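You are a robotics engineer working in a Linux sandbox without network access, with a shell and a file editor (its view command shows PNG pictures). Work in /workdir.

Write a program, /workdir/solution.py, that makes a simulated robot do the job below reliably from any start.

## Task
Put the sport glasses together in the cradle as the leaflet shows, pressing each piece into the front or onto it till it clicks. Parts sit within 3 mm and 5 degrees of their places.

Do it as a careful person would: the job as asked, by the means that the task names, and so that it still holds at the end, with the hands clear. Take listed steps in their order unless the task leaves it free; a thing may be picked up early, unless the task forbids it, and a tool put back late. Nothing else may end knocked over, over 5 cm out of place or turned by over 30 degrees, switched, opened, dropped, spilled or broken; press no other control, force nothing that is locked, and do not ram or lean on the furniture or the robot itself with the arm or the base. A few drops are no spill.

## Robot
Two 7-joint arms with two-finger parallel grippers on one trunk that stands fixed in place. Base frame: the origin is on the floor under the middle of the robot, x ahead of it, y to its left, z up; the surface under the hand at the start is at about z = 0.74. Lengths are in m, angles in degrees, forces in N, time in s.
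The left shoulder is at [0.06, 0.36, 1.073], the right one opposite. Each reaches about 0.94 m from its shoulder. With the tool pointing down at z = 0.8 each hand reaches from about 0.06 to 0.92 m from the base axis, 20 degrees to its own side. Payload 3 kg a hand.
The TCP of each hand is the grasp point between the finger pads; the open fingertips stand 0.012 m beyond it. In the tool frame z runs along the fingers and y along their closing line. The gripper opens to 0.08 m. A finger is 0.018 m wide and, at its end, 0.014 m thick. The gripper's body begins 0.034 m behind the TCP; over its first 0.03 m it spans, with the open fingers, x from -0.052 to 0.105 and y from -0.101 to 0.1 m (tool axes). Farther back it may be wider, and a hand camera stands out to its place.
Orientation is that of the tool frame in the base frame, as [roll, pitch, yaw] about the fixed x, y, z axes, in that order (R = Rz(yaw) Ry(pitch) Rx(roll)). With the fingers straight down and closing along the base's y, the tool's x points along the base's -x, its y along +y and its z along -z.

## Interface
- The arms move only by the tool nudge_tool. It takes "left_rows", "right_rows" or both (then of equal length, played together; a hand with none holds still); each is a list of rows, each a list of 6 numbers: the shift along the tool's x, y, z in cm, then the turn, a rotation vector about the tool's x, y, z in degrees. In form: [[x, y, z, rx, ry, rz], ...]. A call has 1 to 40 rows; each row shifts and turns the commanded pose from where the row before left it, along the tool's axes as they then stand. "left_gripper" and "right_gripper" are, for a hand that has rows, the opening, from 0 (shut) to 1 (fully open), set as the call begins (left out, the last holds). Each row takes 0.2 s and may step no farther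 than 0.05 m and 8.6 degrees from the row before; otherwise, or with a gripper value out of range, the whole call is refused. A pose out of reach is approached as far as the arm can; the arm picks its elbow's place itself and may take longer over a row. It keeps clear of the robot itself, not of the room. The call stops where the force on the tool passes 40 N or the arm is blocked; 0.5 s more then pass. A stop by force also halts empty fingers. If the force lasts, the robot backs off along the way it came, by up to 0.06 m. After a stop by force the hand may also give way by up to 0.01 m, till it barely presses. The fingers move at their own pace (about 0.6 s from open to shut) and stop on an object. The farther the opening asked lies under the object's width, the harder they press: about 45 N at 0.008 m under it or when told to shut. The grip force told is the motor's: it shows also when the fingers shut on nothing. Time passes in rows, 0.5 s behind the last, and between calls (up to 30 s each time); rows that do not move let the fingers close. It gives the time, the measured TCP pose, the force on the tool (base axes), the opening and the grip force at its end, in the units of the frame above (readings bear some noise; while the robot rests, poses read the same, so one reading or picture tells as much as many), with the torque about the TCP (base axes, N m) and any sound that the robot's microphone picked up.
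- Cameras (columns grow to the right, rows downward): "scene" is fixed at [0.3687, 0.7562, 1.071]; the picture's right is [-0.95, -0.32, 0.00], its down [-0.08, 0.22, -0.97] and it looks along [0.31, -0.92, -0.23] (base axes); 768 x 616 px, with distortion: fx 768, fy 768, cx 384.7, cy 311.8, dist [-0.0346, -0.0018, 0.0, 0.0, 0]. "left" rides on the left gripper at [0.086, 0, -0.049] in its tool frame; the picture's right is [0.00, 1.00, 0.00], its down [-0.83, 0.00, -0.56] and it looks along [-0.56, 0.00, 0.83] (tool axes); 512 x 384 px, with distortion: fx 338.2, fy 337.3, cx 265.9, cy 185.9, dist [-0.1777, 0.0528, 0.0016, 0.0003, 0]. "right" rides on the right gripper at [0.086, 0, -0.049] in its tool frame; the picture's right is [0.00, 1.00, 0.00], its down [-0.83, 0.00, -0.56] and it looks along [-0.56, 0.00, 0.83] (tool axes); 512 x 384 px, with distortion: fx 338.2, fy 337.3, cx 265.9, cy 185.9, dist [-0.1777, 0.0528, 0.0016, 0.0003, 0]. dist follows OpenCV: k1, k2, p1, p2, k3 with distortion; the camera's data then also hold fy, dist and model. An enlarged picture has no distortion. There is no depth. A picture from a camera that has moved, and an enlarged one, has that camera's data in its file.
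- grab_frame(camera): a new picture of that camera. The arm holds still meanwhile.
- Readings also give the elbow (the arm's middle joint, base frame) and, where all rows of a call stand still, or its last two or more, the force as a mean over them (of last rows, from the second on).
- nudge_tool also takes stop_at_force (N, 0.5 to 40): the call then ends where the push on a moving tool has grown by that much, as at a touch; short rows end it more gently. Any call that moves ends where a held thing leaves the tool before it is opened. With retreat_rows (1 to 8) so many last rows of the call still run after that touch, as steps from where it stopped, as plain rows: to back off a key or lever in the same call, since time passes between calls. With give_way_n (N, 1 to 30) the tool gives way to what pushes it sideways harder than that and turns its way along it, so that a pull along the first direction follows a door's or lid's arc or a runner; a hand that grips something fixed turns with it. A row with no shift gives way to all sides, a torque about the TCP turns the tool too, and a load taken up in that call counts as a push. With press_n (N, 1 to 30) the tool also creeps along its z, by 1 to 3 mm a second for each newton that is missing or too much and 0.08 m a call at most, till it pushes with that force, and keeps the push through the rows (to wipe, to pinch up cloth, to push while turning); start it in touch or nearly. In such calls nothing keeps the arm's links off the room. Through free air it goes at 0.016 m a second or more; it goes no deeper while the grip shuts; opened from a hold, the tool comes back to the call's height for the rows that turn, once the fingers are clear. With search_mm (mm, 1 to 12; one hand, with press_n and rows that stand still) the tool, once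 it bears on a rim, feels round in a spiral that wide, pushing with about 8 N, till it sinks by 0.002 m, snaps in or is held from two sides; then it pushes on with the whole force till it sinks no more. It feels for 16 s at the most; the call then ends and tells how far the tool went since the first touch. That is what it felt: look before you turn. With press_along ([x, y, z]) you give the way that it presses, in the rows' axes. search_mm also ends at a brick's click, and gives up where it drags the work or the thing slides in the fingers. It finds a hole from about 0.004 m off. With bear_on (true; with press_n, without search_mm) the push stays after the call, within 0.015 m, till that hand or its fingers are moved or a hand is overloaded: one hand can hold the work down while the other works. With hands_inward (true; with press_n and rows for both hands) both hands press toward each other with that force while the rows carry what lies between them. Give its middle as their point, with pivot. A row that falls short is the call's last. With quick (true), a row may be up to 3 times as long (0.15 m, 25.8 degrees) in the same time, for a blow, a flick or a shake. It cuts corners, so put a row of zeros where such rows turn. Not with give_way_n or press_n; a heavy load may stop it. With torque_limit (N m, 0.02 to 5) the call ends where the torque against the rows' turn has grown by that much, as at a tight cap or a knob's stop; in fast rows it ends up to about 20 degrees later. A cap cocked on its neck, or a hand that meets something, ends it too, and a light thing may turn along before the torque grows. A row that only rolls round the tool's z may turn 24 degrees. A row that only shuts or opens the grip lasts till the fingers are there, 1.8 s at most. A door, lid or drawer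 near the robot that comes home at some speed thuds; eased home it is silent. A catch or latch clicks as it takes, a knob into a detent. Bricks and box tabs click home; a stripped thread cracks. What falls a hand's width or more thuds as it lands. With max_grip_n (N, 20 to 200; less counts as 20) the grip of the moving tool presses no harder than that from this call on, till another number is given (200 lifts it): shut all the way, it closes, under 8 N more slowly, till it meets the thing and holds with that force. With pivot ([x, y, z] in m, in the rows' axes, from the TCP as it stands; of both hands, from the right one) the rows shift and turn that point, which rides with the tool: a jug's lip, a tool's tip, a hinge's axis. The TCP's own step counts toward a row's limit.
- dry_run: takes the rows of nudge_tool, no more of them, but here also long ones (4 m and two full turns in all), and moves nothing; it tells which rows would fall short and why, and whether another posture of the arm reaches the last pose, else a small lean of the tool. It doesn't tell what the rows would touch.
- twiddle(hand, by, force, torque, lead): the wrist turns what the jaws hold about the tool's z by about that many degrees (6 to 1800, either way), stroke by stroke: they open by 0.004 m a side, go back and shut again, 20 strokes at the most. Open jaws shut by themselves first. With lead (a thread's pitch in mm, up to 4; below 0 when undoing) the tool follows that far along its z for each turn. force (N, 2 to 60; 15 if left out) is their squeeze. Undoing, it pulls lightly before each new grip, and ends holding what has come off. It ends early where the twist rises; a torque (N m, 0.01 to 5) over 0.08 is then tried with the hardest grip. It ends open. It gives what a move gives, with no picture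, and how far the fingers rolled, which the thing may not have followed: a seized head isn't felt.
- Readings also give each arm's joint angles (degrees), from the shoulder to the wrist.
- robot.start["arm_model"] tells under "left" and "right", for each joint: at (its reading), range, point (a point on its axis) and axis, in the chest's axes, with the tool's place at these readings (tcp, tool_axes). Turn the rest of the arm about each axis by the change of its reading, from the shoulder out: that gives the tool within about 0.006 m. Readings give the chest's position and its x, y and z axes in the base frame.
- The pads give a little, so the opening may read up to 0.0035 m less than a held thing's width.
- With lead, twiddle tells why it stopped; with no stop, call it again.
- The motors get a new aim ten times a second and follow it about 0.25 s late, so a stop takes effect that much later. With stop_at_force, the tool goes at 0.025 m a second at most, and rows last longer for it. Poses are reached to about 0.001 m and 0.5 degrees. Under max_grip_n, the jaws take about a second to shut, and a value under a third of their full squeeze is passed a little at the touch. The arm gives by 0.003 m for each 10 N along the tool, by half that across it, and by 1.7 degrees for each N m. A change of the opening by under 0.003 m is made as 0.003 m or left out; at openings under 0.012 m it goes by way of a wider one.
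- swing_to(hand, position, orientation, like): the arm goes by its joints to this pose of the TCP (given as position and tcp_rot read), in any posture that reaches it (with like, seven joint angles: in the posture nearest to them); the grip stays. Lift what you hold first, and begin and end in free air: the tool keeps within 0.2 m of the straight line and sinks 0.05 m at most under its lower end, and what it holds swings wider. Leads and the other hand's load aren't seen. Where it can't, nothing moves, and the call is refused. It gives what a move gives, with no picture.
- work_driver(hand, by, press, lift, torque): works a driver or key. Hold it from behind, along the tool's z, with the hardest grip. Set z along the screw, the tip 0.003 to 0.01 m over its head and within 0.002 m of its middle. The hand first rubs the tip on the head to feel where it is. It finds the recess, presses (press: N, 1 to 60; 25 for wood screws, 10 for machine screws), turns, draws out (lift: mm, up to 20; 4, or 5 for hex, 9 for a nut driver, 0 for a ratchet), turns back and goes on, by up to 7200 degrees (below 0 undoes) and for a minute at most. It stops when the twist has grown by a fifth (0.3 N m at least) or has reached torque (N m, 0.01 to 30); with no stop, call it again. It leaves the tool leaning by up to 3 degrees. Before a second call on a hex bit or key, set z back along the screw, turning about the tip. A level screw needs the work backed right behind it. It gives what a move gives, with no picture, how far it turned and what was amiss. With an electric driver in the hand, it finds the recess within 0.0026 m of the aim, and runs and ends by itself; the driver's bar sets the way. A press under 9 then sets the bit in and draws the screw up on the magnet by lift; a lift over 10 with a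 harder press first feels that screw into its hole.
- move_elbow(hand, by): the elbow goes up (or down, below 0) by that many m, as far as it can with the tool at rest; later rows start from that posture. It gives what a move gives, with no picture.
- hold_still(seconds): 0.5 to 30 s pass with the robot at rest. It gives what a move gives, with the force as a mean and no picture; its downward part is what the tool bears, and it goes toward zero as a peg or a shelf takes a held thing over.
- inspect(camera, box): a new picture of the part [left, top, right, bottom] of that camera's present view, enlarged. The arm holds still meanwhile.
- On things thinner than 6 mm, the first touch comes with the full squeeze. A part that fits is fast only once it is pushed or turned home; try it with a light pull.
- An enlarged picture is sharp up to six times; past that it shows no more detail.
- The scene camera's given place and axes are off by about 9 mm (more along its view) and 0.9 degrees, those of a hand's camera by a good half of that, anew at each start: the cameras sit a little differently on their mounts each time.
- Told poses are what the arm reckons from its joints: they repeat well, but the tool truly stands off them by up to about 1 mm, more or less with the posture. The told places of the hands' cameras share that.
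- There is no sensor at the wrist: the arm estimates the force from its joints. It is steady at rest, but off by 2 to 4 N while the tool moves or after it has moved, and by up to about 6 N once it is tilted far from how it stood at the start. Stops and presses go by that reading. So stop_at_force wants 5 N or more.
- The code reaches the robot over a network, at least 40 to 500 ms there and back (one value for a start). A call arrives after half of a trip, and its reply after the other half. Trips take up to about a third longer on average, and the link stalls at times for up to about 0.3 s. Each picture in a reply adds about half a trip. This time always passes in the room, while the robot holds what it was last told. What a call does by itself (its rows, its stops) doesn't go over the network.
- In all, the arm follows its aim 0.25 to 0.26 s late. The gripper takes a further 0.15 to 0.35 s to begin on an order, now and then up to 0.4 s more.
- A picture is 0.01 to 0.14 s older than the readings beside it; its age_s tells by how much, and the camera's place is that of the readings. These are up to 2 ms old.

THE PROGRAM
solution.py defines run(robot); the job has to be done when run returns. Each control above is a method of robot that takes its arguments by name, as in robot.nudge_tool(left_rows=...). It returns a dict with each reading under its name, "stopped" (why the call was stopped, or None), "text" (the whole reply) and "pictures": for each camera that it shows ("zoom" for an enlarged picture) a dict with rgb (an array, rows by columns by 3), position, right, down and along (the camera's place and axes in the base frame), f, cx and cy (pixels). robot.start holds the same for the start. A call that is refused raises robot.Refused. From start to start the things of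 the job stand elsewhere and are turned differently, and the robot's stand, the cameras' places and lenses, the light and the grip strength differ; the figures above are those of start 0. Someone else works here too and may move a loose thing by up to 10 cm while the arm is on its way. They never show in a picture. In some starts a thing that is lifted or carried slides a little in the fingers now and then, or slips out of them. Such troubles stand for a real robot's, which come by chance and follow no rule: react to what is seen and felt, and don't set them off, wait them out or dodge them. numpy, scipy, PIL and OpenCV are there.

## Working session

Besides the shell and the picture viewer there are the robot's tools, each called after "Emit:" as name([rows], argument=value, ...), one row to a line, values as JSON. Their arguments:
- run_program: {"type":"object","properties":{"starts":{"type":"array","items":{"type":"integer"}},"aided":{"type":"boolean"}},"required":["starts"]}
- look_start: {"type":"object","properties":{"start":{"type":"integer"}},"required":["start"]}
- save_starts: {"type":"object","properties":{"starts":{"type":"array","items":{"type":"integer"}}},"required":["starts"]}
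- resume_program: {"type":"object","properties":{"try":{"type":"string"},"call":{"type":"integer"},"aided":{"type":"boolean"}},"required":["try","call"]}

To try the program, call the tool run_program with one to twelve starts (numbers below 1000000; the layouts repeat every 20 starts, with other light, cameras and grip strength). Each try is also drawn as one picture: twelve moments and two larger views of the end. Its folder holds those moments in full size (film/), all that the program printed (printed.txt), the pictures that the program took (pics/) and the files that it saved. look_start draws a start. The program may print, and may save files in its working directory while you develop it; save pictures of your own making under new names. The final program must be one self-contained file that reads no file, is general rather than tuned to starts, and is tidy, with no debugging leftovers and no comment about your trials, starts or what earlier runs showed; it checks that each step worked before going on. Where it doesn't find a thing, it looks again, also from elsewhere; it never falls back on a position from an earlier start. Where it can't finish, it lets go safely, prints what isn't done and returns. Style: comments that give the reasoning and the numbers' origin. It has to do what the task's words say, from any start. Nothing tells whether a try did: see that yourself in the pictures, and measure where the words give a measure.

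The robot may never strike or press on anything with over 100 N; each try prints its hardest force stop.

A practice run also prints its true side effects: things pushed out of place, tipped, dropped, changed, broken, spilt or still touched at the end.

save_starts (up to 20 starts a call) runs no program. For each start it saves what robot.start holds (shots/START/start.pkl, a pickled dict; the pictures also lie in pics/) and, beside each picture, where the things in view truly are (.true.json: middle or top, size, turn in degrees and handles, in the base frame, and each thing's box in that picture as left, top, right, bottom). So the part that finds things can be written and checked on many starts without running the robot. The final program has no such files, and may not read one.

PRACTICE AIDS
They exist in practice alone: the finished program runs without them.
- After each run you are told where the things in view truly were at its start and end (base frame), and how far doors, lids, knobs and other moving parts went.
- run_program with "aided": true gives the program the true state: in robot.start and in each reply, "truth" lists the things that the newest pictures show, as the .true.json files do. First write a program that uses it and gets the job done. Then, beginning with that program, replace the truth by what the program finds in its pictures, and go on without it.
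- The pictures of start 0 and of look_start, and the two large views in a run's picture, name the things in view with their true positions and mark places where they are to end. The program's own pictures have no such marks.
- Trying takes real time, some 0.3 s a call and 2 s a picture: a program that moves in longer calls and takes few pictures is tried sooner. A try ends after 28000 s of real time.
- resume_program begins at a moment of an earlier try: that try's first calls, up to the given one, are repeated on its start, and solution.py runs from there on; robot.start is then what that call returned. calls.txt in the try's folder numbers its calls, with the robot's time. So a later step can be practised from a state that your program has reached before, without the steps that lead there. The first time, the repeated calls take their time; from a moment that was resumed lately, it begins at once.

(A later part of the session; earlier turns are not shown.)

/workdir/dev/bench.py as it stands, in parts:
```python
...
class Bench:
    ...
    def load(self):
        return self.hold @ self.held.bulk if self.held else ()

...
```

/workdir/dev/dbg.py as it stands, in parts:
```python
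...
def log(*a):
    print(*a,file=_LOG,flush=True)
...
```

View /workdir/v/m.png

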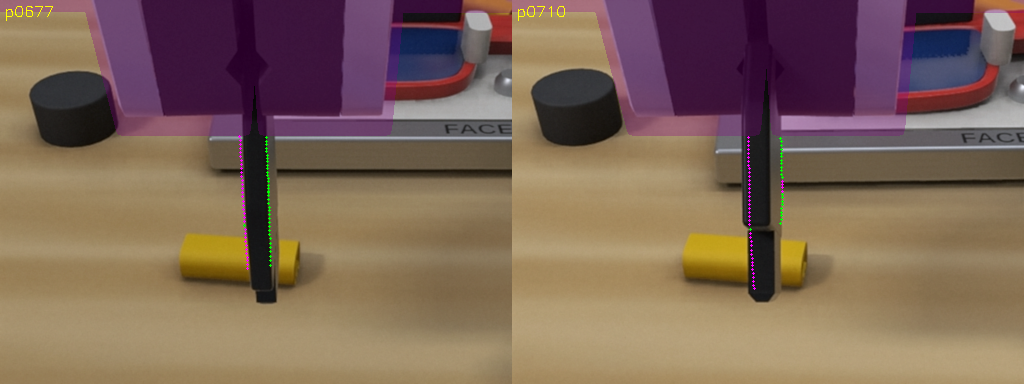

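```bash
cd /workdir/dev; cat core.py
```

```text
"""Put the sport glasses together in the cradle.

The leaflet's order is: front (face down in the cradle), lenses, nose pads, brow pads, side shields,
temples, ear grips. Every piece goes in straight down, and counts as fitted only once it has clicked.

The seats catch a piece from about 1 mm off, but the cameras' told places are off by 5 mm. So each
hand's camera is first calibrated on the cradle, which also gives the kit's frame: x (or u) to the
right, y (or v) away from the robot, z up from the board. Things are measured by fitting the outlines
of their models to enlarged pictures, and anew right before each grip and each insertion, since
they may have been moved or have slid in the jaws. Pads and ear grips lie anywhere and on any side;
a planner finds the grips that set them upright and take them to their seats.

Lengths are in mm, angles in degrees and forces in N; a pose is a 4 x 4 matrix.
"""
import copy
import heapq
import itertools
import math
from collections import namedtuple
from contextlib import suppress

import cv2
import numpy as np
from scipy.linalg import block_diag
from scipy.spatial.transform import Rotation


# ---------------------------------------------------------------- geometry

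def shift(x=0.0, y=0.0, z=0.0):
    T = np.eye(4)
    T[:3, 3] = x, y, z
    return T


def turn(x=0.0, y=0.0, z=0.0):
    """The turn by a rotation vector."""
    T = np.eye(4)
    T[:3, :3] = cv2.Rodrigues(np.radians([float(x), float(y), float(z)]))[0]
    return T


def pose_of(position, axes):
    T = shift(*position)
    T[:3, :3] = axes[:3, :3]
    return T


def small(six):
    """A pose from three shifts and three turns."""
    return pose_of(six[:3], turn(*six[3:6]))


def inv(T):
    return pose_of(-T[:3, :3].T @ T[:3, 3], T[:3, :3].T)


def apply(T, points):
    return np.asarray(points, float) @ T[:3, :3].T + T[:3, 3]


def rotvec(T):
    return Rotation.from_matrix(T[:3, :3]).as_rotvec(degrees=True)


def gap(A, B):
    """How far two poses are apart: (mm, degrees)."""
    D = inv(A) @ B
    return np.linalg.norm(D[:3, 3]), np.linalg.norm(rotvec(D))


def within(A, B, length, angle):
    return bool(np.all(np.less(gap(A, B), (length, angle))))


def raised(T, height):
    return shift(z=height) @ T


def unit(vectors):
    return vectors / (np.linalg.norm(vectors, axis=-1, keepdims=True) + 1e-12)


def heading(direction):
    return np.degrees(np.arctan2(direction[1], direction[0]))


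AROUND = np.array([(0, 0, 0)] + [turn(z=yaw)[:3, 0] for yaw in range(0, 360, 60)])     # a point and six round it


def rectangle(x0, x1, y0, y1, z):
    return np.array([[x0, y0, z], [x1, y0, z], [x1, y1, z], [x0, y1, z]], float)


def block(x0, x1, y0, y1, z0, z1):
    return np.vstack([rectangle(x0, x1, y0, y1, z0), rectangle(x0, x1, y0, y1, z1)])


def rounded_block(size, radius):
    """Corners of a block round its middle, with the edges along z rounded."""
    a, b, c = np.array(size) / 2
    arc = np.radians(np.linspace(0, 90, 7))
    quarter = np.c_[a - radius + radius * np.cos(arc), b - radius + radius * np.sin(arc), c + 0 * arc]
    return np.vstack([quarter * signs for signs in itertools.product((1, -1), repeat=3)])


# ---------------------------------------------------------------- pictures

class View:
    """A picture, with the pose of the tool that took it and the camera's mount on that tool."""

    def __init__(self, picture, tool, mount, white=1.0):
        self.rgb = (picture["rgb"] / white).astype(np.float32)
        self.tool = tool
        self.pose = tool @ mount
        self.focus = np.array([picture["f"], picture.get("fy", picture["f"])], float)
        self.centre = np.array([picture["cx"], picture["cy"]], float)
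        self.dist = picture.get("dist")
        self.hidden = np.zeros(self.rgb.shape[:2], np.uint8)
        self.maps = {}

    def project(self, points, pose=None):
        p = apply(inv(self.pose if pose is None else pose), points)
        xy = p[..., :2] / np.maximum(p[..., 2:], 1.0)
        if self.dist is not None:
            k1, k2, p1, p2, k3 = self.dist
            x, y = xy[..., 0], xy[..., 1]
            r2 = x * x + y * y
            radial = 1 + r2 * (k1 + r2 * (k2 + r2 * k3))
            xy = np.stack([x * radial + 2 * p1 * x * y + p2 * (r2 + 2 * x * x),
                           y * radial + p1 * (r2 + 2 * y * y) + 2 * p2 * x * y], -1)
        return xy * self.focus + self.centre

    def rays(self, pixels):
        """The directions in which pixels of an enlarged picture look."""
        xy = (np.asarray(pixels) - self.centre) / self.focus
        return unit(np.insert(xy, 2, 1, axis=-1)) @ self.pose[:3, :3].T

    def on_level(self, pixels, z):
        """Where they meet a level."""
        rays = self.rays(pixels)
        return self.pose[:3, 3] + rays * (z - self.pose[2, 3]) / np.minimum(rays[..., 2:], -0.01)

    def scale(self, point):
        """Pixels to the mm at a point."""
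        return self.focus[0] / apply(inv(self.pose), point)[2]

    def map(self, feature):
        if feature not in self.maps:
            self.maps[feature] = feature(cv2.GaussianBlur(self.rgb, (0, 0), 0.8)).astype(np.float32)
        return self.maps[feature]

    def hide(self, corners, margin=4):
        """Rule out what lies behind a convex body, such as a finger."""
        hull = cv2.convexHull(np.clip(self.project(corners), -2e4, 2e4).astype(np.int32))
        cv2.fillConvexPoly(self.hidden, hull, 1)
        cv2.polylines(self.hidden, [hull], True, 1, 2 * int(margin) + 1)

    def shows(self, pixels):
        return sample(self.hidden, pixels, outside=1) == 0


def sample(image, pixels, outside=0):
    flat = np.clip(pixels, -2e4, 2e4).astype(np.float32).reshape(len(pixels), -1, 2)
    values = cv2.remap(image, flat, None, cv2.INTER_LINEAR, borderValue=outside)
    return values.reshape(pixels.shape[:-1] + image.shape[2:])


def silhouette(view, T, corners):
    """The loop of a convex body's corners that forms its outline in a view."""
    pixels = view.project(apply(T, corners)).astype(np.float32)
    return corners[cv2.convexHull(pixels, returnPoints=False).ravel()]


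def find_edges(view, T, loop, feature, reach, least):
    """Look across a closed loop of the model, up to `reach` pixels either way, for where the
    feature falls outward most steeply. Gives the loop's points, their outward normals in the
    picture, the pixels found and whether the fall there is at least `least`."""
    ends = np.vstack([loop, loop[:1]])
    pixels = view.project(apply(T, ends))
    steps = np.diff(pixels, axis=0)
    length = np.linalg.norm(steps, axis=1) + 1e-9
    start = np.r_[0, np.cumsum(length)]
    at = np.linspace(0, start[-1], int(np.clip(start[-1] / 4, 8, 500)), endpoint=False) + 1e-6
    side = np.searchsorted(start, at) - 1
    points = ends[side] + (ends[side + 1] - ends[side]) * ((at - start[side]) / length[side])[:, None]
    along = steps[side] / length[side, None]
    clockwise = np.sign(np.sum(pixels[:-1, 0] * pixels[1:, 1] - pixels[1:, 0] * pixels[:-1, 1]))
    normals = clockwise * np.c_[along[:, 1], -along[:, 0]]
    middle = view.project(apply(T, points))

    offsets = np.arange(-np.ceil(reach) - 5, np.ceil(reach) + 5.1, 0.5)
    line = middle[:, None] + normals[:, None] * offsets[:, None]
    profile = np.mean([sample(view.map(feature), line + along[:, None] * k) for k in (-1.5, 0, 1.5)], 0)
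    shown = view.shows(line)
    fall = np.where(shown[:, :-6] & shown[:, 6:], profile[:, :-6] - profile[:, 6:], 0)
    # Smooth shading falls beside the spot too, and an edge doesn't.
    fall = fall[:, 6:-6] - np.minimum(fall[:, :-12], fall[:, 12:]).clip(0)
    offsets = offsets[9:-9]
    best = 1 + np.argmax((fall * (1 - 0.4 * (offsets / offsets[-1]) ** 2))[:, 1:-1], axis=1)
    rows = np.arange(len(best))
    before, peak, after = fall[rows, best - 1], fall[rows, best], fall[rows, best + 1]
    fine = np.clip(0.5 * (after - before) / np.maximum(2 * peak - before - after, 1e-6), -1, 1)
    found = middle + normals * (offsets[best] + 0.5 * fine)[:, None]
    keep = shown[:, len(offsets) // 2 + 3:len(offsets) // 2 + 16].all(1)
    return points[keep], normals[keep], found[keep], peak[keep] >= least


class Outline:
    """The outline of a model made of convex solids, each given by its corners. The feature is
    higher inside it than outside, by at least `least`."""

    def __init__(self, solids, feature, least, weight=1.0, only=None):
        self.solids, self.feature, self.least, self.weight, self.only = solids, feature, least, weight, only

    def mask(self, view, T):
        mask = np.zeros_like(view.hidden)
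        for solid in self.solids:
            pixels = np.clip(view.project(apply(T, silhouette(view, T, solid))), -2e4, 2e4)
            cv2.fillConvexPoly(mask, np.round(pixels * 16).astype(np.int32), 1, shift=4)
        return mask

    def edges(self, view, T, reach):
        found = [find_edges(view, T, silhouette(view, T, solid), self.feature, reach, self.least)
                 for solid in self.solids]
        points, normals, pixels, strong = (np.concatenate(column) for column in zip(*found))
        keep = self.only(points) if self.only else np.ones(len(points), bool)
        if len(self.solids) > 1 and len(points):
            keep &= sample(self.mask(view, T), view.project(apply(T, points)) + 2.5 * normals) == 0
        return points[keep], normals[keep], pixels[keep], strong[keep]


def fit(views, outlines, T, spread, reach, pivot=None, slack=1.0, mount=None, mount_spread=()):
    """Move a model till its outlines lie on the edges in the views. `spread` tells how far off
    the pose may be along and about the pivot's axes, `reach` how many mm to look for the edges at
    first. With `mount`, the camera's mount is fitted as well; else all views but the last may
    shift by `slack`, the arm's stated error. The last unknown is how much blur swells the outline.
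    Gives the pose, the share of the outline that lies on an edge, and the mount."""
    scale = max(view.scale(T[:3, 3]) for view in views)
    fine = max(1.5, 0.3 * scale)        # what the pictures and the models are good for, in pixels
    spreads = np.r_[spread, np.full(3 * len(views) - 3, slack) if mount is None else mount_spread, fine]
    x = np.zeros(len(spreads))
    pivot = shift(*T[:3, 3]) if pivot is None else pivot
    rest = inv(pivot) @ T

    def unpack(x):
        own, others = np.split(x * spreads, (6, -1))[:2]
        if mount is None:
            cameras = [shift(*by) @ view.pose for view, by in zip(views, np.r_[others, 0, 0, 0].reshape(-1, 3))]
        else:
            cameras = [view.tool @ mount @ small(others) for view in views]
        return pivot @ small(own) @ rest, cameras

    def as_seen(x):
        """Where the model has to be for each view, if the view keeps its told pose."""
        pose, cameras = unpack(x)
        return {view: view.pose @ inv(camera) @ pose for view, camera in zip(views, cameras)}

    def misses(x):
        poses = as_seen(x)
        return np.concatenate([np.sum((view.project(apply(poses[view], points)) - pixels) * normals, axis=1)
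                               for view, _, points, normals, pixels, _ in seen]) + fine * np.tanh(x[-1])

    for radius in [*np.geomspace(max(reach * scale, 2 * fine), 2 * fine, 5), 2 * fine]:
        seen = [(view, outline.weight, *outline.edges(view, pose, radius))
                for view, pose in as_seen(x).items() for outline in outlines]
        weights = np.concatenate([s[1] * s[5] for s in seen])
        if np.count_nonzero(weights) < 10:
            return T, 0.0, mount
        # A few samples at the end of a long thing tell as much as the many along its sides.
        normals = np.concatenate([s[3] for s in seen])
        rare = np.sum(normals @ np.linalg.inv(normals.T @ normals + np.eye(2)) * normals, axis=1)
        worth = (1 + rare / rare.mean()) / 2
        for width in np.maximum(radius / np.array([2, 4, 6]), fine):
            miss = misses(x)
            slope = np.column_stack([(misses(x + 1e-3 * e) - miss) * 1e3 for e in np.eye(len(x))])
            # Cauchy weights drop stray edges; neighbouring samples err alike, so each counts less than one.
            w = weights * worth / (1 + (miss / width) ** 2) ** 2 * 0.5 / width ** 2
            x = x - np.linalg.solve(slope.T @ (slope * w[:, None]) + np.eye(len(x)), slope.T @ (w * miss) + x)
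            x[-1] = np.clip(x[-1], -1.5, 1.5)
    met = (1.5 - np.abs(misses(x)) / fine).clip(0, 1) * (weights > 0)
    pose, cameras = unpack(x)
    return pose, np.average(met, weights=worth), inv(views[-1].tool) @ cameras[-1]


# Features: all but the last two are ratios, so they bear shadows and any exposure.

def coolness(c):
    """Low on wood, yellow and red; about zero on grey, black and white; high on blue."""
    return (c[..., 2] - c[..., 0]) / (c.sum(-1) + 20)


def warmth(c):
    return -coolness(c)


def redness(c):
    """Levelled off, so that faces that mirror the wood still count as red."""
    return np.tanh(8 * (c[..., 0] - 1.6 * c[..., 1] + 0.6 * c[..., 2]) / (c.sum(-1) + 20))


def yellowness(c):
    return (np.minimum(c[..., 0], c[..., 1]) - c[..., 2]) / (c.sum(-1) + 20)


def brightness(c):
    return np.sqrt(c.mean(-1) / 255)


def darkness(c):
    return -np.log(c.max(-1) + 25)


def whiteness(c):
    return 0.1 * np.log(c.mean(-1) + 10) - np.abs(coolness(c))


def blobs(view, colour, smooth):
    """The patches of a colour that are over `smooth` pixels thick, as contours."""
    mask = (view.map(colour.test) > 0) & (view.hidden == 0)
    kernel = cv2.getStructuringElement(cv2.MORPH_ELLIPSE, (int(smooth) | 1,) * 2)
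    mask = cv2.morphologyEx(cv2.medianBlur(mask.astype(np.uint8), 3), cv2.MORPH_OPEN, kernel)
    return [c[:, 0].astype(np.float32) for c in cv2.findContours(mask, cv2.RETR_EXTERNAL, cv2.CHAIN_APPROX_NONE)[0]]


def is_white(c):
    return (np.abs(coolness(c)) < 0.05) & (c.min(-1) > 0.5 * np.median(c.min(-1)))


def is_black(c):
    return (np.abs(coolness(c) - 0.03) < 0.07) & (c.max(-1) < 0.6 * np.median(c.max(-1)))


# Each test lies about halfway between the plastic's colour and that of the wood round it.
Colour = namedtuple("Colour", "test feature least")
WHITE = Colour(is_white, whiteness, 0.012)
BLACK = Colour(is_black, darkness, 0.1)
YELLOW = Colour(lambda c: yellowness(c) > 0.18, yellowness, 0.03)
RED = Colour(lambda c: redness(c) > 0.83, redness, 0.15)
BLUE = Colour(lambda c: coolness(c) > 0.12, coolness, 0.04)


def guesses(views, patches, corners, attitudes, count):
    """The poses, among some attitudes, in which a body best fills its patches of colour. Each
    tangent of a patch spans a plane with the camera, and the body touches all these planes."""
    around = np.radians(np.arange(0, 360, 15))
    outward = np.c_[np.cos(around), np.sin(around)]
    planes, levels, shifts = [], [], []
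    for view, patch in zip(views, patches):
        touch = patch[np.argmax(patch @ outward.T, axis=0)]
        normals = unit(np.cross(view.rays(touch), view.rays(touch + outward[:, ::-1] * (1, -1))))
        trust = np.where(normals[:, 2:] > -0.2, 1, 0.2)     # shadow and tint blur the lower side
        planes += list(normals * trust)
        levels += list(normals * trust @ view.pose[:3, 3])
        shifts.append(outward * trust)
    levels = levels - np.array([(plane @ attitudes @ corners.T).max(1) for plane in planes]).T
    places = levels @ np.linalg.pinv(planes).T
    miss, free = levels - places @ np.transpose(planes), block_diag(*shifts)     # a mere shift of a view doesn't count
    cost = np.sqrt(np.abs(miss - miss @ free @ np.linalg.pinv(free)) + 0.1).mean(1)
    symmetric = np.allclose(corners.mean(0), 0)
    for _ in range(count):
        best = np.argmin(cost)
        yield pose_of(places[best], attitudes[best])
        alike = np.sum(attitudes * attitudes[best], axis=1)
        cost[(np.abs(alike) if symmetric else alike).min(1) > np.cos(np.radians(15))] = np.inf
```

```bash
cd /workdir/dev && cat parts.py; python3 -c "
import pickle,numpy as np
o={}
for i in (0,1):
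    try:
        for k,v in pickle.load(open('/tmp/hr%d.pkl'%i,'rb')).items(): o.setdefault(k,[]).extend(v)
    except Exception as e: print(e)
for k,v in sorted(o.items()): print(k,len(v),np.percentile(v,[50,80,95,100]).round(1))
"
```

```text
# ---------------------------------------------------------------- the parts
# Shapes and sizes are those of the kit, as measured in calibrated pictures. Each piece is drawn as it sits in the
# glasses, for their right side; the left one is its mirror image.

def prism(loop, z0, z1):
    return np.vstack([np.c_[loop, np.full(len(loop), float(z))] for z in (z0, z1)])


def grown(loop, by):
    """A flat loop, widened all round."""
    along = np.roll(loop, -1, 0) - loop
    along /= np.linalg.norm(along, axis=1)[:, None]
    along += np.roll(along, 1, 0)
    return loop + by * along[:, ::-1] * (1, -1) / np.linalg.norm(along, axis=1)[:, None]


LENS = np.array([
    (21.3, -16.2), (22.5, -13.8), (24, -8.6), (25.6, 3.5), (26, 9.4), (25.8, 13.9), (25.2, 17), (24.3, 17.9),
    (21.8, 19.1), (16, 20.05), (6, 20.5), (-4, 20.55), (-13, 20.25), (-18, 19.9), (-23, 19), (-25.2, 17.8),
    (-25.95, 15.2), (-25.7, 10), (-24.8, 4), (-23, -4.4), (-21.4, -9.5), (-19.6, -13.6), (-17.9, -15.9),
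    (-15.6, -17.75), (-12.8, -19), (-8.8, -19.9), (-2.5, -20.5), (4.5, -20.55), (11, -20.2), (15.8, -19.3),
    (19.3, -18)])
# The brow bar, the outer bar, the rim round a lens, the end block with its two sockets, and the brow pad's rib.
HALF_FRONT = [block(-1, 70, 19, 27.45, 0, 4.45), block(60, 70, -16.8, 20, 0, 4.45),
              prism(grown(LENS, 4.05) + (37.2, -2.9), 0, 4.45),
              rounded_block((8.9, 44.2, 12.5), 1.8) + (70.55, 5.3, 6.25), block(26, 42, 22.3, 24.3, 4, 10.2)]


def free_edges(p):
    """Which points of the front's outline no fitted piece can hide or mimic."""
    return (p[:, 1] > 22) | (p[:, 1] < -16) | (abs(p[:, 0]) > 71) | (p[:, 1] < 2) & (abs(p[:, 0]) < 30)


def section(x, y, z, thick, wide, bevel=0.8):
    """A cut across a temple."""
    return np.vstack([rectangle(-thick / 2, thick / 2, bevel - wide / 2, wide / 2 - bevel, 0),
                      rectangle(bevel - thick / 2, thick / 2 - bevel, -wide / 2, wide / 2, 0)]) + (x, y, z)


# A temple is a tongue, a bent shaft and a stub for the ear grip; a side shield is a tongue and a plate.
SHAFT = [section(0, 0, 8, 3.9, 11.1), section(1.35, 0, 58.6, 3.6, 10), section(-2.45, -2, 89.8, 3.6, 8.5),
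         section(-6.9, -6, 108.5, 3.6, 7)]
STUB = np.vstack([section(-6.9, -6, 108, 3.5, 5.6, 0), section(-6.9, -6, 129.4, 3.5, 5.6, 0),
                  section(-6.9, -6, 130.2, 1.9, 4, 0)])
TEMPLE = [block(-1.95, 1.95, -4, 4, 0.3, 8.5), *map(np.vstack, zip(SHAFT, SHAFT[1:])), STUB]
SHIELD = [block(-1.45, 1.45, -6, 6, 0.3, 8.6),
          prism([(9, 8.2), (-12, 8.2), (-12, 19.3), (-9.7, 24), (-2.5, 37.1), (1.5, 40.1), (5, 41.2), (8, 40.7),
                 (9, 38.5)], -1.45, 1.45)[:, [2, 0, 1]]]


class Piece:
    """A piece of the kit.
    solids   convex bodies that give its outline, each by its corners
    bulk     boxes round it, 1 mm wider; by default one box round all
    holds    boxes whose faces along the given axis the jaws may take, each with a cost;
             from 2 on they serve only to fetch the piece
    mate, seat, travel   what it goes into, its pose there and the length of the way in
    let_go   how far above the seat the hand must get it; below 0, it has room to slide in the jaws
    hole     the size of the hole in its foot, if it looks the same either way up
    pose     its pose on the board's stand for it, which is where it is looked for first
    wobble   by how many degrees it can lean in the slot of that stand
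    squeeze  the hardest grip on it
    only     the part of its outline that shows reliably
    post     the temple on whose end it sits"""

    def __init__(self, name, colour, solids, bulk=None, holds=(), pose=None, side=1, mate=None, seat=(0, 0, 0),
                 travel=6.0, let_go=-2.0, hole=None, wobble=0.0, squeeze=200, only=None, post=None):
        mirror = np.diag([side, 1, 1, 1.0])
        self.name, self.colour, self.mate, self.hole, self.post = name, colour, mate, hole, post
        self.travel, self.let_go, self.wobble, self.squeeze = travel, let_go, wobble, squeeze
        self.solids = [apply(mirror, solid) for solid in solids]
        self.outlines = [Outline(self.solids, colour.feature, colour.least, only=only)]
        self.corners = np.vstack(self.solids)
        low, high = self.corners.min(0), self.corners.max(0)
        self.middle, self.size = (low + high) / 2, high - low
        self.bulk = mirror @ np.array(bulk) if bulk else np.array([box(*np.c_[low, high].ravel())])
        self.holds = [(axis, mirror @ faces, cost) for axis, faces, cost in holds]
        self.seat = shift(*apply(mirror, seat))
        self.foot = np.array([0, 0, low[2]])
        self.lies = pose            # where it was last seen or put
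        self.sure = pose is not None
        self.fell = None            # the spot over which it was missed from the hand
        self.fast = False           # clicked in
        self.failed = []            # tool poses at which a grip has come to nothing

    def pose(self):
        return self.home() if self.fast else self.lies

    def home(self):
        return self.mate.pose() @ self.seat

    def in_slot(self):
        return self.wobble > 0 and self.lies[2, 2] > 0.95


def the_kit():
    """The cradle, and the pieces in the leaflet's order. A thin lens is held gently by its edge, and let go
    above the rib that the fingers can't pass. A temple is held by its straight stub."""
    pins = [box(u - r, u + r, v - r, v + r, SLAB, 20)
            for u, v, r in ((13, 34.3, 4), (79, 8, 4), (60, -25, 4), (0, -17, 7))]
    cradle = Piece("cradle", WHITE, [block(-95, 95, -45, 45, 0, SLAB)], pose=np.eye(4),
                   bulk=[box(-96, 96, -46, 46, 0, 12), box(-86, 86, -36, 40, 0, SLAB), *mirrored(pins)])
    cradle.outlines = CRADLE
    front = Piece("front", RED, [solid * (side, 1, 1) for solid in HALF_FRONT for side in (1, -1)],
                  bulk=mirrored([box(0, 70, -28.5, 28.5, 0, 4.45), box(65.1, 76, -17.8, 28.4, 0, 12.5),
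                                 box(25, 43, 21.3, 25.3, 0, 10.5), box(8.5, 13.5, -7.5, -2.5, 0, 10.6)]),
                  holds=[(0, faces, 0) for faces in mirrored([box(66.1, 75, -2, 12, 5, 12)])],
                  pose=shift(-172.3, 99.8, 12), mate=cradle, seat=(0, 3, SLAB), let_go=-0.7, only=free_edges)
    sides = (-1, 1)
    lenses = [Piece("lens", BLUE, [prism(LENS, -1, 1)],
                    holds=[(1, box(-6, 8, -20.5, 20.5, -1, 1), 0), (0, box(-25.9, 25.9, 9, 15, -1, 1), 2)],
                    pose=shift(-185 + 42.5 * side, -16.3, 15), side=side, mate=front, seat=(37.2, -2.9, 2.6),
                    travel=11.5, let_go=11.5, squeeze=20) for side in sides]
    nose_pads = [Piece("nose pad", WHITE, [rounded_block((7.2, 15, 10.9), 3.1)],
                       holds=[(0, box(-3.6, 3.6, -4.4, 4.4, -5.3, 5.3), 0), (1, box(0, 0, -7.5, 7.5, -5.3, 5.3), 0.3),
                              (2, box(-3.3, 3.3, -6, 6, -5.5, 5.5), 0)],
                       side=side, mate=front, seat=(11, -4.95, 9.95), hole=(3.2, 3.2)) for side in sides]
    brow_pads = [Piece("brow pad", BLACK, [rounded_block((43.8, 7.85, 10.8), 2.4)],
                       holds=[(0, box(-22, 22, -1, 1, -5.3, 5.3), 0.3), (1, box(-8, 8, -4, 4, -5.3, 5.3), 0),
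                              (2, box(-10, 10, -3.8, 3.8, -5.5, 5.5), 0),
                              *itertools.product((1, 2), mirrored([box(12, 21, -4, 4, -5.5, 5.5)]), [2])],
                       side=side, mate=front, seat=(34, 23.3, 9.95), hole=(16, 2.2)) for side in sides]
    shields = [Piece("side shield", BLACK, SHIELD, bulk=[box(-2.5, 2.5, -13, 10, 0, 41.2)],
                     holds=[(0, box(-1.45, 1.45, -6, 8, 22, 36), 0), (1, box(-1.4, 1.4, -12, 9, 9, 19), 1.5)],
                     pose=shift(185 + 42.5 * side, 15.5, 2.2), side=side, mate=front, seat=(70.5, -5.9, 4.5),
                     travel=8, wobble=1, only=lambda p: p[:, 2] > 8.1) for side in sides]
    temples = [Piece("temple", RED, TEMPLE,
                     bulk=[box(-3, 4.2, -6.5, 6.5, 0, 60), box(-5.3, 4.2, -7.3, 6, 60, 90),
                           box(-9.7, 0.4, -10.5, 3.3, 90, 108), box(-9.7, -4.1, -9.8, -2.2, 108, 130.2)],
                     holds=[(axis, box(-8.65, -5.15, -8.8, -3.2, 114, 125), 0.5 * axis) for axis in (0, 1)],
                     pose=shift(185 + 42.5 * side, 95.5, 2.3), side=side, mate=front, seat=(70.5, 16.6, 4.5),
                     travel=8, wobble=3, only=lambda p: p[:, 2] > 20) for side in sides]
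    ear_grips = [Piece("ear grip", YELLOW, [rounded_block((8.4, 11.8, 29.8), 3.2)],
                       holds=[(0, box(-4.2, 4.2, -2.7, 2.7, -9, 9), 0), (1, box(-0.8, 0.8, -6, 6, -9, 9), 0),
                              (2, box(-3.5, 3.5, -5, 5, -15, 15), 0.5)],
                       side=side, mate=front, seat=(63.6, 10.6, 127.5), travel=22, hole=(3.6, 5.8), post=temple)
                 for side, temple in zip(sides, temples)]
    return cradle, [front, *lenses, *nose_pads, *brow_pads, *shields, *temples, *ear_grips]


def stand(u, v, wide, deep, high):
    """Boxes round a pair of stands, with 1 mm of air."""
    return [box(x - wide / 2 - 1, x + wide / 2 + 1, v - deep / 2 - 1, v + deep / 2 + 1, 0, high) for x in u]


# The table and the board.
GROUND = [box(-400, 900, -330, 600, -60, TABLE), box(*BOARD, -20, 0)]
# The stands of the front, lenses, shields, temples and ear grips; the jobs next door on the left and right.
FIXTURES = [*stand((-240.5, -104.5), 100, 10, 76, 12), *stand((-227.5, -142.5), -16, 26, 26, 13.5),
            *stand((142.5, 227.5), 15.5, 21, 37, 10), *stand((142.5, 227.5), 95.5, 25, 33, 20),
            *stand((142.5, 227.5), -57, 6, 8, 14), box(-900, -335, -60, 400, TABLE, 110),
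            box(320, 900, 270, 500, TABLE, 260)]
('brow pad', 0) 38 [0.  0.  0.  0.7]
('brow pad', 3.5) 38 [0.1 0.1 0.4 0.7]
('ear grip', 0) 38 [0.  0.  0.  0.1]
('ear grip', 4) 38 [0.1 0.1 1.1 7.5]
('ear grip', 7.5) 38 [ 0.1  0.1  2.4 11.4]
('front', 0) 20 [0. 0. 0. 0.]
('front', 3.5) 20 [0.2 0.2 0.3 0.4]
('lens', 0) 39 [0.  0.  0.  1.7]
('nose pad', 0) 38 [0.  0.  0.2 0.5]
('nose pad', 3.5) 38 [ 0.4  0.5 10.7 11.3]
('side shield', 0) 37 [0.  0.  3.  6.2]
('side shield', 4) 37 [0.2 0.4 3.7 6.5]
('side shield', 7.5) 37 [0.3 0.3 3.7 5.2]
('temple', 0) 36 [0. 0. 0. 0.]
('temple', 4) 36 [4.4 4.7 4.8 4.9]
('temple', 7.5) 36 [8.4 8.9 9.2 9.2]
```

```bash
cd /workdir/dev && cat ins.py; cat dbg.py | head -110
```

```text
import sys,re,numpy as np
np.set_printoptions(precision=1,suppress=True,linewidth=200,floatmode='fixed')
for run in sys.argv[1:]:
    print('==',run); cur=None
    for l in open('/workdir/runs/%s/log.txt'%run):
        if l.startswith('OFFSET'): off=l.strip()
        if l.startswith('> insert'): off=''
        if l.startswith('> feel_in') and 'lens' not in l and 'front' not in l: cur=[l[10:].strip()]; P=[]
        if l.startswith('SEAT'): goal=np.array(l[6:-2].split(),float)[:3]
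        m=re.match(r'\s+#(\d+) t=\S+ (\w) (\w+) \d+ to \[(.*?)\] err \[(.*?)\] F \[(.*?)\]',l)
        if m and cur:
            to,err,F=(np.array(m.group(k).split(),float) for k in(4,5,6))
            if m.group(3) in('touch','rub_in'):
                if not P: cur.append('%s y%.0f t%.0f'%(m.group(2),to[3],to[4]))
                P.append(to[:3]+err-goal); cur.append(m.group(3)[0]+str(P[-1]).replace('  ',' ')+('*' if 'snap' in l else ''))
        if cur and (l.startswith('< insert') or l.startswith('<! insert') or l.startswith('> press_home')): print(*cur,off); cur=None


# ======================= development only
import pickle, sys, time, base64, zlib
_LOG=open('log.txt','w'); _N=[0]; _CALL=[0]; _T0=time.time(); _TRUTH=[None]
np.set_printoptions(precision=2,suppress=True,linewidth=200)
def log(*a):
    print(*a,file=_LOG,flush=True)
def six(T): return np.r_[T[:3,3],rotvec(T)].round(2)
def tool6(T): return np.r_[T[:3,3],angles_of(T)].round(2)
class Spy:
    def __init__(s,r): s._r=r; s.start=r.start; s.Refused=r.Refused; _TRUTH[0]=r.start.get('truth')
    def __getattr__(s,n):
        f=getattr(s._r,n)
        def g(**k):
            _CALL[0]+=1
            r=f(**k)
            if n=='dry_run' and any('fall short' in a for a in r): log('   dry #%d'%_CALL[0],str({a:b for a,b in r.items() if a not in('text','truth','pictures')})[:400])
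            if 'search_mm' in k: log('   SEARCH',r['text'][-700:].replace('\n',' | ') if not r.get('truth') else str({a:b for a,b in r.items() if not a.startswith(('left_','right_','chest','text','truth','pict'))}))
            if n=='swing_to': log('   SWING #%d'%_CALL[0],r[k['hand']+'_joint angles'],r['stopped'])
            if r.get('truth'): _TRUTH[0]=r['truth']
            return r
        return g
_pic=Arm.picture
def _picture(self,*a,**k):
    v=_pic(self,*a,**k); n='p%04d'%_CALL[0]; v.name=n
    cv2.imwrite(n+'.png',v.rgb[:,:,::-1].clip(0,255).astype(np.uint8))
    pickle.dump(dict(tool=v.tool,mount=self.mount,kit=self.kit,f=v.focus,c=v.centre,dist=v.dist,hidden=np.packbits(v.hidden),side=self.side,white=self.white,width=self.width(),truth=_TRUTH[0]),open(n+'.pkl','wb'))
    log('   pic',n,self.side,sys._getframe(1).f_code.co_name)
    return v
Arm.picture=_picture
_play=Arm.play
def _play2(self,poses,opening=None,**k):
    r=_play(self,poses,opening,**k)
    extra={a:str(b)[:110] for a,b in r.items() if not a.startswith(('left','right','chest','stopped in','stops so')) and a not in('text','pictures','truth','time_s') and b is not None}
    log('   #%d t=%.0f'%(_CALL[0],r['time_s']),self.side[0],sys._getframe(1).f_code.co_name,len(poses),'to',tool6(poses[-1]),'err',(self.pose()[:3,3]-poses[-1][:3,3]).round(1),'F',self.force().round(1),'w %.1f'%self.width(),r[self.side+'_finger_force'],k or '',str(extra)[:260] if extra else '')
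    print(_CALL[0],self.sign,*r[self.side+'_joint angles'],*np.round(self.wrist(self.pose())[1:]),round(self.twist(self.pose())),*tool6(self.pose()).round(),file=_JL,flush=True)
    return r
_JL=open('joints.txt','w')
Arm.play=_play2
_reaches=Arm.reaches
def _reaches2(self,*g,**k):
    r=_reaches(self,*g,**k)
    if not r: log('   NOREACH',self.side[0],[list(tool6(T).round().astype(int)[:5].tolist()) for T in g[1::3]],'twist',[round(self.twist(T)) for T in g[1::3]])
    return r
Arm.reaches=_reaches2
_fit=fit
def fit(views,outlines,T,*a,**k):
    r=_fit(views,outlines,T,*a,**k)
    f=sys._getframe(1)
    while f.f_code.co_name[0]=='<': f=f.f_back
    if f.f_code.co_name not in('measure','hole_down'): log('   fit',f.f_code.co_name,[getattr(v,'name','') for v in views],six(T),'by',np.r_[r[0][:3,3]-T[:3,3],rotvec(r[0]@inv(T))].round(2),'share %.2f'%r[1])
    _FITS.append(([getattr(v,'name','') for v in views],f.f_code.co_name,getattr(f.f_locals.get('piece'),'no',None),r[0],r[1]))
    return r
_FITS=[]; _JOB=[None]
def tru(piece):
    J=_JOB[0]; c=apply(J.arm.pose()@J.hold if J.held is piece else piece.pose(),piece.middle) if piece.lies is not None else np.zeros(3)
    C=[(apply(inv(J.arm.kit),np.array(t['centre'])*1000),t) for t in _TRUTH[0] or [] if piece.name in t['name']]
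    if not C: return ''
    p,t=min(C,key=lambda x:np.linalg.norm(x[0]-c))
    return 'TRUE-est %s tilt %s yaw %.0f'%((p-c).round(1),t['tilt'],t['yaw']-heading(J.arm.kit[:3,0]))
def _wrap(cls,name):
    f=getattr(cls,name)
    def g(self,*a,**k):
        piece=a[0] if a and isinstance(a[0],Piece) else self.held
        log('>',name,piece.name if piece else '','#%d'%_CALL[0])
        if name in('feel_in','lay_in'): log('SEAT',tool6(a[1]))
        try: r=f(self,*a,**k)
        except Exception as e: log('<!',name,repr(e)[:200]); raise
        log('<',name,six(r) if isinstance(r,np.ndarray) and r.ndim==2 else r,six(piece.lies) if piece and piece.lies is not None else '',tru(piece) if piece and name in('measure','check','check_hold','sight_lens') else '')
        pickle.dump(_FITS,open('fits.pkl','wb'))
        return r
    setattr(cls,name,g)
for _n in 'measure check check_hold pick put_down feel_in rub_in lay_in press_lens sight_lens slide_lens push park insert recover survey handle sight_post'.split(): _wrap(Job,_n)
_plan=plan_step
def plan_step(J,p,*a):
    st=dict(arms=[{k:v for k,v in a.__dict__.items() if k not in('robot','readings')} for a in J.arms],arm=J.arms.index(J.arm),leaflet=J.leaflet,
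        pieces=[{k:getattr(q,k) for k in('lies','sure','fast','failed')} for q in (J.cradle,*J.pieces)],no=p.no)
    pickle.dump(st,open('state%04d.pkl'%_CALL[0],'wb')); c=_CALL[0]; t=time.time()
    pl,fin=_plan(J,p,*a)
    log('PLAN #%d'%c,p.name,pl.arm.side[0],tool6(p.lies@pl.grip).round(),'->',tool6(pl.goal@pl.grip).round(),'G',pl.grip[:3,3].round(1),'w %s %.1f'%(pl.width,pl.opening),fin,'dry %d %.1fs'%(_CALL[0]-c,time.time()-t))
    return pl,fin
_init=Job.__init__
def _init2(self,robot):
    _init(self,robot); _JOB[0]=self
    for i,p in enumerate(self.pieces): p.no=i
    self.cradle.no=-1
Job.__init__=_init2
_run=run
def run(robot):
    robot=Spy(robot)
    if robot.start['time_s']>1:
        path=open('/workdir/dev/resume.txt').read().strip(); st=pickle.load(open(path,'rb')); _CALL[0]=int(path[-8:-4])
        robot.start=dict(robot.start,pictures={a['side']:a['lens'] for a in st['arms']})
        J=Job(robot)
        for a,d in zip(J.arms,st['arms']): a.__dict__.update(d)
        for a,d in zip((J.cradle,*J.pieces),st['pieces']): a.__dict__.update(d)
        J.arm=J.arms[st['arm']]; J.leaflet=st['leaflet']
        if 'resumed' in globals(): return resumed(J,st['no'])
        for p in J.pieces[st['no']:]: J.handle(p)
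        return J.park()
    try: _run(robot)
    except Exception: import traceback; print(traceback.format_exc()[-500:])
    finally: print('calls',_CALL[0],'real %.0f'%(time.time()-_T0),''.join(p.name[0] if p.fast else '-' for p in _JOB[0].pieces[1:]))
```

```bash
cd /workdir/dev && cat arm.py
```

```text
# ---------------------------------------------------------------- the arms

class Trouble(Exception):
    """A step did not work."""


class OutOfReach(Trouble):
    """A move fell short of its goal, with nothing touched."""


class Lost(Exception):
    """The job can't be finished."""


OUT_OF_REACH = "out of reach"
TIP = 12.2          # the fingertips beyond the TCP
FINGER = 9.0        # half a finger's width
SLANT = 52.0        # the most that the hand may lean: at 53 degrees its body meets a level top
UPRIGHT = pose_of((0, 0, 0), np.array([[0, -1, 0], [-1, 0, 0], [0, 0, -1.0]]))


def attitude(yaw=0.0, tilt=0.0, lean=0.0):
    """The tool's axes. With all zero the fingers point down and close along x, and the camera is
    on the robot's side. Tilt turns about the closing line, raising the camera."""
    return turn(z=yaw) @ UPRIGHT @ turn(x=lean) @ turn(y=tilt)


def angles_of(T):
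    """Yaw, tilt and lean of a tool pose."""
    spin, lean, tilt = Rotation.from_matrix((UPRIGHT.T @ T)[:3, :3]).as_euler("ZXY", degrees=True)
    return np.array([-spin, tilt, lean])


def slant(T):
    return np.degrees(np.arccos(np.clip(-T[2, 2], -1, 1)))


class Arm:
    """One arm with its camera. Its poses are in the kit's frame, as this arm has measured it."""

    def __init__(self, robot, side, readings):
        self.robot, self.side, self.readings = robot, side, readings
        self.sign = 1 if side == "left" else -1
        # Until the board is found: the stated table height, straight ahead of the robot.
        self.kit = shift(600, 0, 749) @ turn(z=-90)
        self.aim = self.pose()
        self.rests = 1
        self.clicks = 0
        self.beyond = []        # poses of which a move has fallen short
        self.opening = self.width()
        told = robot.start["pictures"][side]
        axes = Rotation.from_matrix(np.column_stack([told["right"], told["down"], told["along"]])).as_matrix()
        self.mount = inv(self.kit @ self.aim) @ pose_of(np.asarray(told["position"]) * 1000, axes)
        self.lens = dict(told)
        self.white = 1.0
        chest = np.array(readings["chest position"])
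        self.base = 1000 * (chest + robot.start["arm_model"][side]["point"][0])

    # -- readings

    def pose(self):
        axes = Rotation.from_euler("xyz", self.readings[self.side + "_tcp_rot"], degrees=True).as_matrix()
        return inv(self.kit) @ pose_of(np.array(self.readings[self.side + "_position"]) * 1000, axes)

    def width(self):
        return self.readings[self.side + "_width"] * 1000

    def force(self):
        return self.kit[:3, :3].T @ self.readings[self.side + "_wrist_force"]

    def rebase(self, kit):
        """Take `kit`, given in the present frame, as the new frame."""
        self.kit = self.kit @ kit
        self.aim = inv(kit) @ self.aim

    # -- reach

    def shoulder(self):
        return apply(inv(self.kit), self.base)

    def facing(self, point):
        """The yaw at which the camera is on the shoulder's side of a point."""
        return heading(np.asarray(point)[:2] - self.shoulder()[:2]) - 90

    def twist(self, T):
        """About how far the last joint is from the middle of its range (-209 to 119 degrees)."""
        return (angles_of(T)[0] - self.facing(T[:3, 3]) + 45 * self.sign + 180) % 360 - 180

    def wrist(self, T):
        """The posture with the elbow up: the pose of the last link, how far the wrist joint is from the
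        shoulder, and by how many degrees the tool misses the directions in which the wrist flips (along
        the forearm, or bent back from it). From the arm's model: the wrist joint lies 207 mm behind the
        TCP and 88 mm beside it; the upper arm is 327 mm long, the forearm 393, its axis 12 degrees steeper."""
        shoulder, along = self.shoulder(), T[:3, 2]
        link = T[:3, 3] - 207 * along
        forearm = (link - shoulder) * (1, 1, 0)
        for _ in range(3):
            beside = unit(along * (forearm @ along) - forearm)
            x, y, z = link + 88 * beside - shoulder
            level = math.hypot(x, y)
            stretch = math.hypot(level, z)
            at_wrist = math.acos(min((393 ** 2 + stretch ** 2 - 327 ** 2) / (2 * 393 * stretch), 1))
            dip = at_wrist - math.atan2(z, level) + math.radians(12)
            forearm = np.array([x, y, -level * math.tan(dip)]) * math.cos(dip) / level
        aside = (along[1] * x - along[0] * y) / level
        bent = -along[2] * math.cos(dip) - (along[0] * x + along[1] * y) / level * math.sin(dip)
        margin = math.hypot(aside, bent) if bent > 0 else abs(aside) + 0.4 * bent
        return pose_of(link, np.column_stack([beside, np.cross(along, beside), along])), stretch, math.degrees(margin)

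    def strain(self, T):
        """A rough cost of a pose, infinite if it is clearly out of reach."""
        _, stretch, margin = self.wrist(T)
        twist = self.twist(T)
        if not 260 < stretch < 717 or abs(twist) > 150 or margin < 12:
            return np.inf
        return ((max(stretch - 650, 0) / 40) ** 2 + (twist / 150) ** 4 + ((twist - 45 * self.sign) / 200) ** 2
                + (slant(T) / 70) ** 2 + (slant(T) / 60) ** 6 + (20 / margin) ** 4)

    def boxes(self, T, opening, load=()):
        return [*(T @ np.array([*fingers(opening), *HAND, *load])), self.wrist(T)[0] @ box(-55, 135, -70, 70, -60, 55)]

    def reaches(self, *goals, alone=False):
        """Whether the arm can go through some poses; if `alone`, once the other has made room."""
        if any(within(goal, T, 5, 3) for goal in goals for T in self.beyond):
            return False
        poses = [T for A, B in zip((self.aim,) + goals, goals) for T in self.line(A, B, 400, 45)]
        try:
            reply = self.robot.dry_run(**{self.side + "_rows": self.rows(self.aim, poses)})
        except self.robot.Refused:
            return False
        return all(alone and "other arm" in why for key, why in reply.items() if "fall short" in key)

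    def wound_up(self, limit=125):
        """Whether the wrist has flipped, or the shoulder's joints have crept round toward their ends at 164."""
        joints = self.readings[self.side + "_joint angles"]
        return joints[5] < -5 or abs(joints[4]) > 150 or max(abs(joints[0]), abs(joints[2])) > limit

    def swing(self, goal):
        """Go by the joints to a pose, in about the posture of the start. Tells whether the robot found a way."""
        T = self.kit @ goal
        try:
            self.readings.update(self.robot.swing_to(
                hand=self.side, position=(T[:3, 3] / 1000).tolist(), like=[0, 0, 0, 125, 0, 55, 0],
                orientation=Rotation.from_matrix(T[:3, :3]).as_euler("xyz", degrees=True).tolist()))
        except self.robot.Refused:
            return False
        self.aim, self.rests = self.pose(), 0
        return True

    def line(self, A, B, step=45.0, angle=8.0):
        """Poses from A to B, turning the way round that the last joint allows."""
        ends = [np.r_[T[:3, 3], self.twist(T) + self.facing(T[:3, 3]) - 45 * self.sign, angles_of(T)[1:]]
                for T in (A, B)]
        change = ends[1] - ends[0]
        turned = np.linalg.norm(change[3:]) + 0.3 * min(abs(change[3]), abs(change[4]))
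        count = int(max(np.linalg.norm(change[:3]) / step, turned / angle)) + 1
        return [pose_of(q[:3], attitude(*q[3:])) for q in np.linspace(*ends, count + 1)[1:]]

    @staticmethod
    def rows(start, poses):
        steps = [inv(A) @ B for A, B in zip([start] + poses, poses)]
        return [[float(v) for v in np.r_[D[:3, 3] / 10, rotvec(D)]] for D in steps]

    # -- moves

    def play(self, poses, opening=None, **options):
        """Go through the poses, and keep track of the pose that the robot then aims at. Rows are steps
        from that aim, and a row that falls short ends the call, so that has to count as a stop too."""
        if opening is not None:
            self.opening = opening
            options[self.side + "_gripper"] = float(opening / 80)
        for first in range(0, len(poses), 40):
            batch = poses[first:first + 40]
            reply = self.robot.nudge_tool(**{self.side + "_rows": self.rows(self.aim, batch)}, **options)
            self.readings.update(reply)
            self.clicks += any(sound in str(reply.get("heard")) for sound in ("snap", "click"))
            if not reply["stopped"] and any(OUT_OF_REACH in key for key in reply):
                reply["stopped"] = OUT_OF_REACH
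            if reply["stopped"]:
                self.aim, self.rests = self.pose(), 0
                break
            self.aim = batch[-1]
        return reply

    def move(self, *goals, opening=None, step=45.0):
        """Go through free air by straight lines. Two still rows let the tool settle before it is read."""
        poses = [T for A, B in zip((self.aim,) + goals, goals) for T in self.line(A, B, step)]
        stopped = self.play(poses + poses[-1:] * 2, opening)["stopped"]
        if stopped and stopped != OUT_OF_REACH:
            raise Trouble("the %s arm was stopped: %s" % (self.side, stopped))
        # Even under the 40 N that stop it, the arm gives by less than 20 mm.
        if stopped or not within(self.aim, self.pose(), 20, 8):
            self.play([self.aim] * 2)
            self.aim, self.rests = self.pose(), 0
            self.beyond.append(min(goals, key=lambda T: sum(gap(T, self.aim))))
            raise OutOfReach("the %s arm fell short" % self.side)
        # The aim itself can't be read: it is the mean of where the tool comes to rest about it.
        self.rests += 1
        miss = inv(self.aim) @ self.pose()
        self.aim = self.aim @ small(np.r_[miss[:3, 3], rotvec(miss)] / min(self.rests, 5))

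    def creep(self, goal, stops, point=(0, 0, TIP)):
        """Go by stops toward a goal. Friction leaves the tool some 0.5 mm off its aim, so make up at
        each for how far a point of the tool has missed the last. Gives the aim that meets the goal."""
        fix = np.eye(4)
        for T in stops:
            self.move(fix @ T, step=max(gap(self.aim, T)[0] / 3, 1))
            now = self.pose()
            righted = pose_of((0, 0, 0), T @ inv(now)) if T is stops[0] else np.eye(4)
            fix = shift(*apply(T, point) - apply(righted @ now, point)) @ righted @ self.aim @ inv(T)
        return fix @ goal

    def touch(self, goal, force=5.0, step=0.8):
        """Go slowly toward a goal till the push has grown by a force. Gives what is left of the way."""
        start = self.aim
        way = unit(goal[:3, 3] - start[:3, 3])
        if self.play(self.line(start, goal, step), stop_at_force=float(force))["stopped"]:
            # The robot now aims at the point of the line to which the tool has come.
            self.aim = shift(*way * (way @ (self.pose()[:3, 3] - start[:3, 3]))) @ start
        return way @ (goal[:3, 3] - self.aim[:3, 3])

    def jaws(self, opening, **options):
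        """Open or shut, and wait till the fingers stand. A stop by force halts them, so it needs a new order."""
        if self.play([self.aim] * 4, opening, **options)["stopped"]:
            self.play([self.aim] * 4, opening, **options)
        for _ in range(4):
            before = self.width()
            self.play([self.aim])
            if abs(self.width() - before) < 0.3:
                break

    # -- pictures

    def viewpoint(self, point, distance, yaw=0.0, tilt=0.0):
        """The tool's pose that has a point in the middle of the picture."""
        axes = attitude(yaw, tilt)
        return pose_of(np.asarray(point) - apply(axes @ self.mount, (0, 0, distance)), axes)

    def picture(self, points=None, margin=4.0):
        """A whole picture, or one enlarged round the points."""
        tool = self.pose()
        if points is None:
            picture = self.robot.grab_frame(camera=self.side)["pictures"][self.side]
        else:
            whole = View(self.lens, tool, self.mount)
            size = np.array(whole.rgb.shape[1::-1])
            pixels = whole.project(points)
            low, high = pixels.min(0), pixels.max(0)
            span = high - low + 2 * margin * whole.scale(np.mean(points, axis=0))
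            half = size * np.clip(np.max(span / size), 1 / 6, 0.98) / 2     # sharp up to six times
            middle = np.clip((low + high) / 2, half, size - half)
            box = [int(round(v)) for v in np.r_[middle - half, middle + half]]
            picture = self.robot.inspect(camera=self.side, box=box)["pictures"]["zoom"]
        view = View(picture, tool, self.mount, self.white)
        for side in (1, -1):
            inner = self.width() / 2
            view.hide(apply(tool, block(-FINGER, FINGER, inner, inner + 15, -7, TIP) * (1, side, 1)))
            view.hide(apply(tool, block(-11, 11, inner + 8, inner + 28, -36, -5) * (1, side, 1)))
        return view
```

```bash
cd /workdir/dev && cat > ins2.py <<'E'
# one line per feel_in: heights over the seat after each touch / rub / push
import sys,re,glob,numpy as np
kind=sys.argv[1]
for run in sorted(r for p in sys.argv[2:] for r in glob.glob('/workdir/runs/%s_*'%p)):
    cur=None; n=0
    for l in open(run+'/log.txt'):
        if l.startswith('> handle'): n=0
        if l.startswith('> feel_in') and kind in l: cur=[run[14:]]; n+=1
        if l.startswith('SEAT'): goal=np.array(l[6:-2].split(),float)[:3]
        m=re.match(r'\s+#(\d+) t=\S+ (\w) (\w+) \d+ to \[(.*?)\] err \[(.*?)\] F \[(.*?)\]',l)
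        if m and cur and m.group(3) in('touch','rub_in'):
            to,err=(np.array(m.group(k).split(),float) for k in(4,5)); f=re.search(r"stop_at_force': (\d+)",l)
            cur.append((f.group(1)+'N:' if f else 'r')+'%.1f'%(to[2]+err[2]-goal[2])+('*' if 'snap' in l else ''))
        if cur and re.match('<!? feel_in',l):
            if n<3: print(*cur,l.split()[2],'try%d'%n if n>1 else '')
            cur=None
E
python3 ins2.py shield 020 022 032 033
```

```text
020_start0 8N:2.6 27N:2.4* True 
020_start0 8N:2.8 27N:1.2* True 
020_start1 8N:2.7 27N:1.4* True 
020_start1 8N:1.9 27N:0.8* True 
020_start13 8N:1.2 27N:0.2* True 
020_start13 8N:0.3* True 
020_start3 8N:2.5* True 
020_start3 8N:1.3 27N:0.4* True 
020_start4 8N:1.5* True 
020_start4 8N:2.5 27N:0.9* True 
020_start5 8N:7.6 r7.3 r7.1 r6.7 r1.3 27N:-0.2* True 
020_start5 8N:1.4 27N:0.2* True 
020_start6 8N:2.8 27N:1.9* True 
020_start6 8N:3.1 27N:1.7* True 
022_start11 8N:3.2 16N:2.0* True 
022_start11 8N:2.5 16N:1.3* True 
022_start12 8N:1.6* True 
022_start12 8N:1.2* True 
022_start14 8N:2.9 16N:1.5* True 
022_start14 8N:0.8* True 
022_start15 8N:2.7 16N:2.1* True 
022_start15 8N:9.0 r4.4 16N:1.2* True 
022_start16 8N:1.6* True 
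022_start16 8N:1.3 16N:0.3* True 
022_start17 8N:2.7 16N:1.6* True 
022_start17 8N:1.2 16N:0.4* True 
022_start19 8N:1.4 16N:0.1* True 
022_start19 8N:2.0 16N:0.7* True 
022_start22 8N:3.1 16N:1.8* True 
022_start22 8N:2.0 16N:1.4* True 
022_start4 8N:0.7* True 
022_start4 8N:2.3 16N:1.3* True 
022_start7 8N:2.3 16N:2.2* True 
022_start7 8N:1.2 16N:0.3* True 
022_start8 8N:2.6* True 
022_start8 8N:2.8 16N:2.1* True 
032_start104 8N:7.9 r3.5 16N:1.1 27N:0.2* True 
032_start104 8N:1.3 16N:0.3* True 
032_start111 8N:2.9* True 
032_start111 8N:1.9 16N:0.4* True 
032_start200 8N:2.9 16N:1.3* True 
032_start200 8N:0.9* True 
032_start208 8N:8.1 r3.9 16N:3.2* True 
032_start208 8N:2.9 16N:1.8* True 
032_start217 8N:13.0 8N:13.7 r13.4 r13.3 r13.3 r13.2 r13.2 r13.1 r13.2 r12.5 16N:12.5 27N:11.7 33N:11.5 False 
032_start217 8N:3.4 16N:3.3 27N:2.9 33N:2.9 False try2
032_start218 8N:2.3 16N:1.0* True 
032_start218 8N:1.1 16N:0.0* True 
033_start103 8N:2.1 16N:1.0* True 
033_start103 8N:1.7* True 
033_start106 8N:0.4* True 
033_start106 8N:1.1* True 
033_start109 8N:3.7* True 
033_start109 8N:1.1* True 
033_start112 8N:2.8 16N:1.7* True 
033_start112 8N:2.1* True 
033_start216 8N:15.1 8N:15.4 r14.9 r14.8 r14.8 r14.6 r14.6 r14.2 r14.0 r13.5 16N:13.0 27N:11.0 33N:3.2 False 
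033_start216 8N:3.3 16N:3.1 27N:-4.5 33N:-6.3 False try2
033_start217 8N:5.5 r5.1 r4.9 r4.9 r4.9 r4.8 r4.7 r4.8 r4.5 16N:4.0* True 
033_start217 8N:2.1 16N:0.9* True 
```

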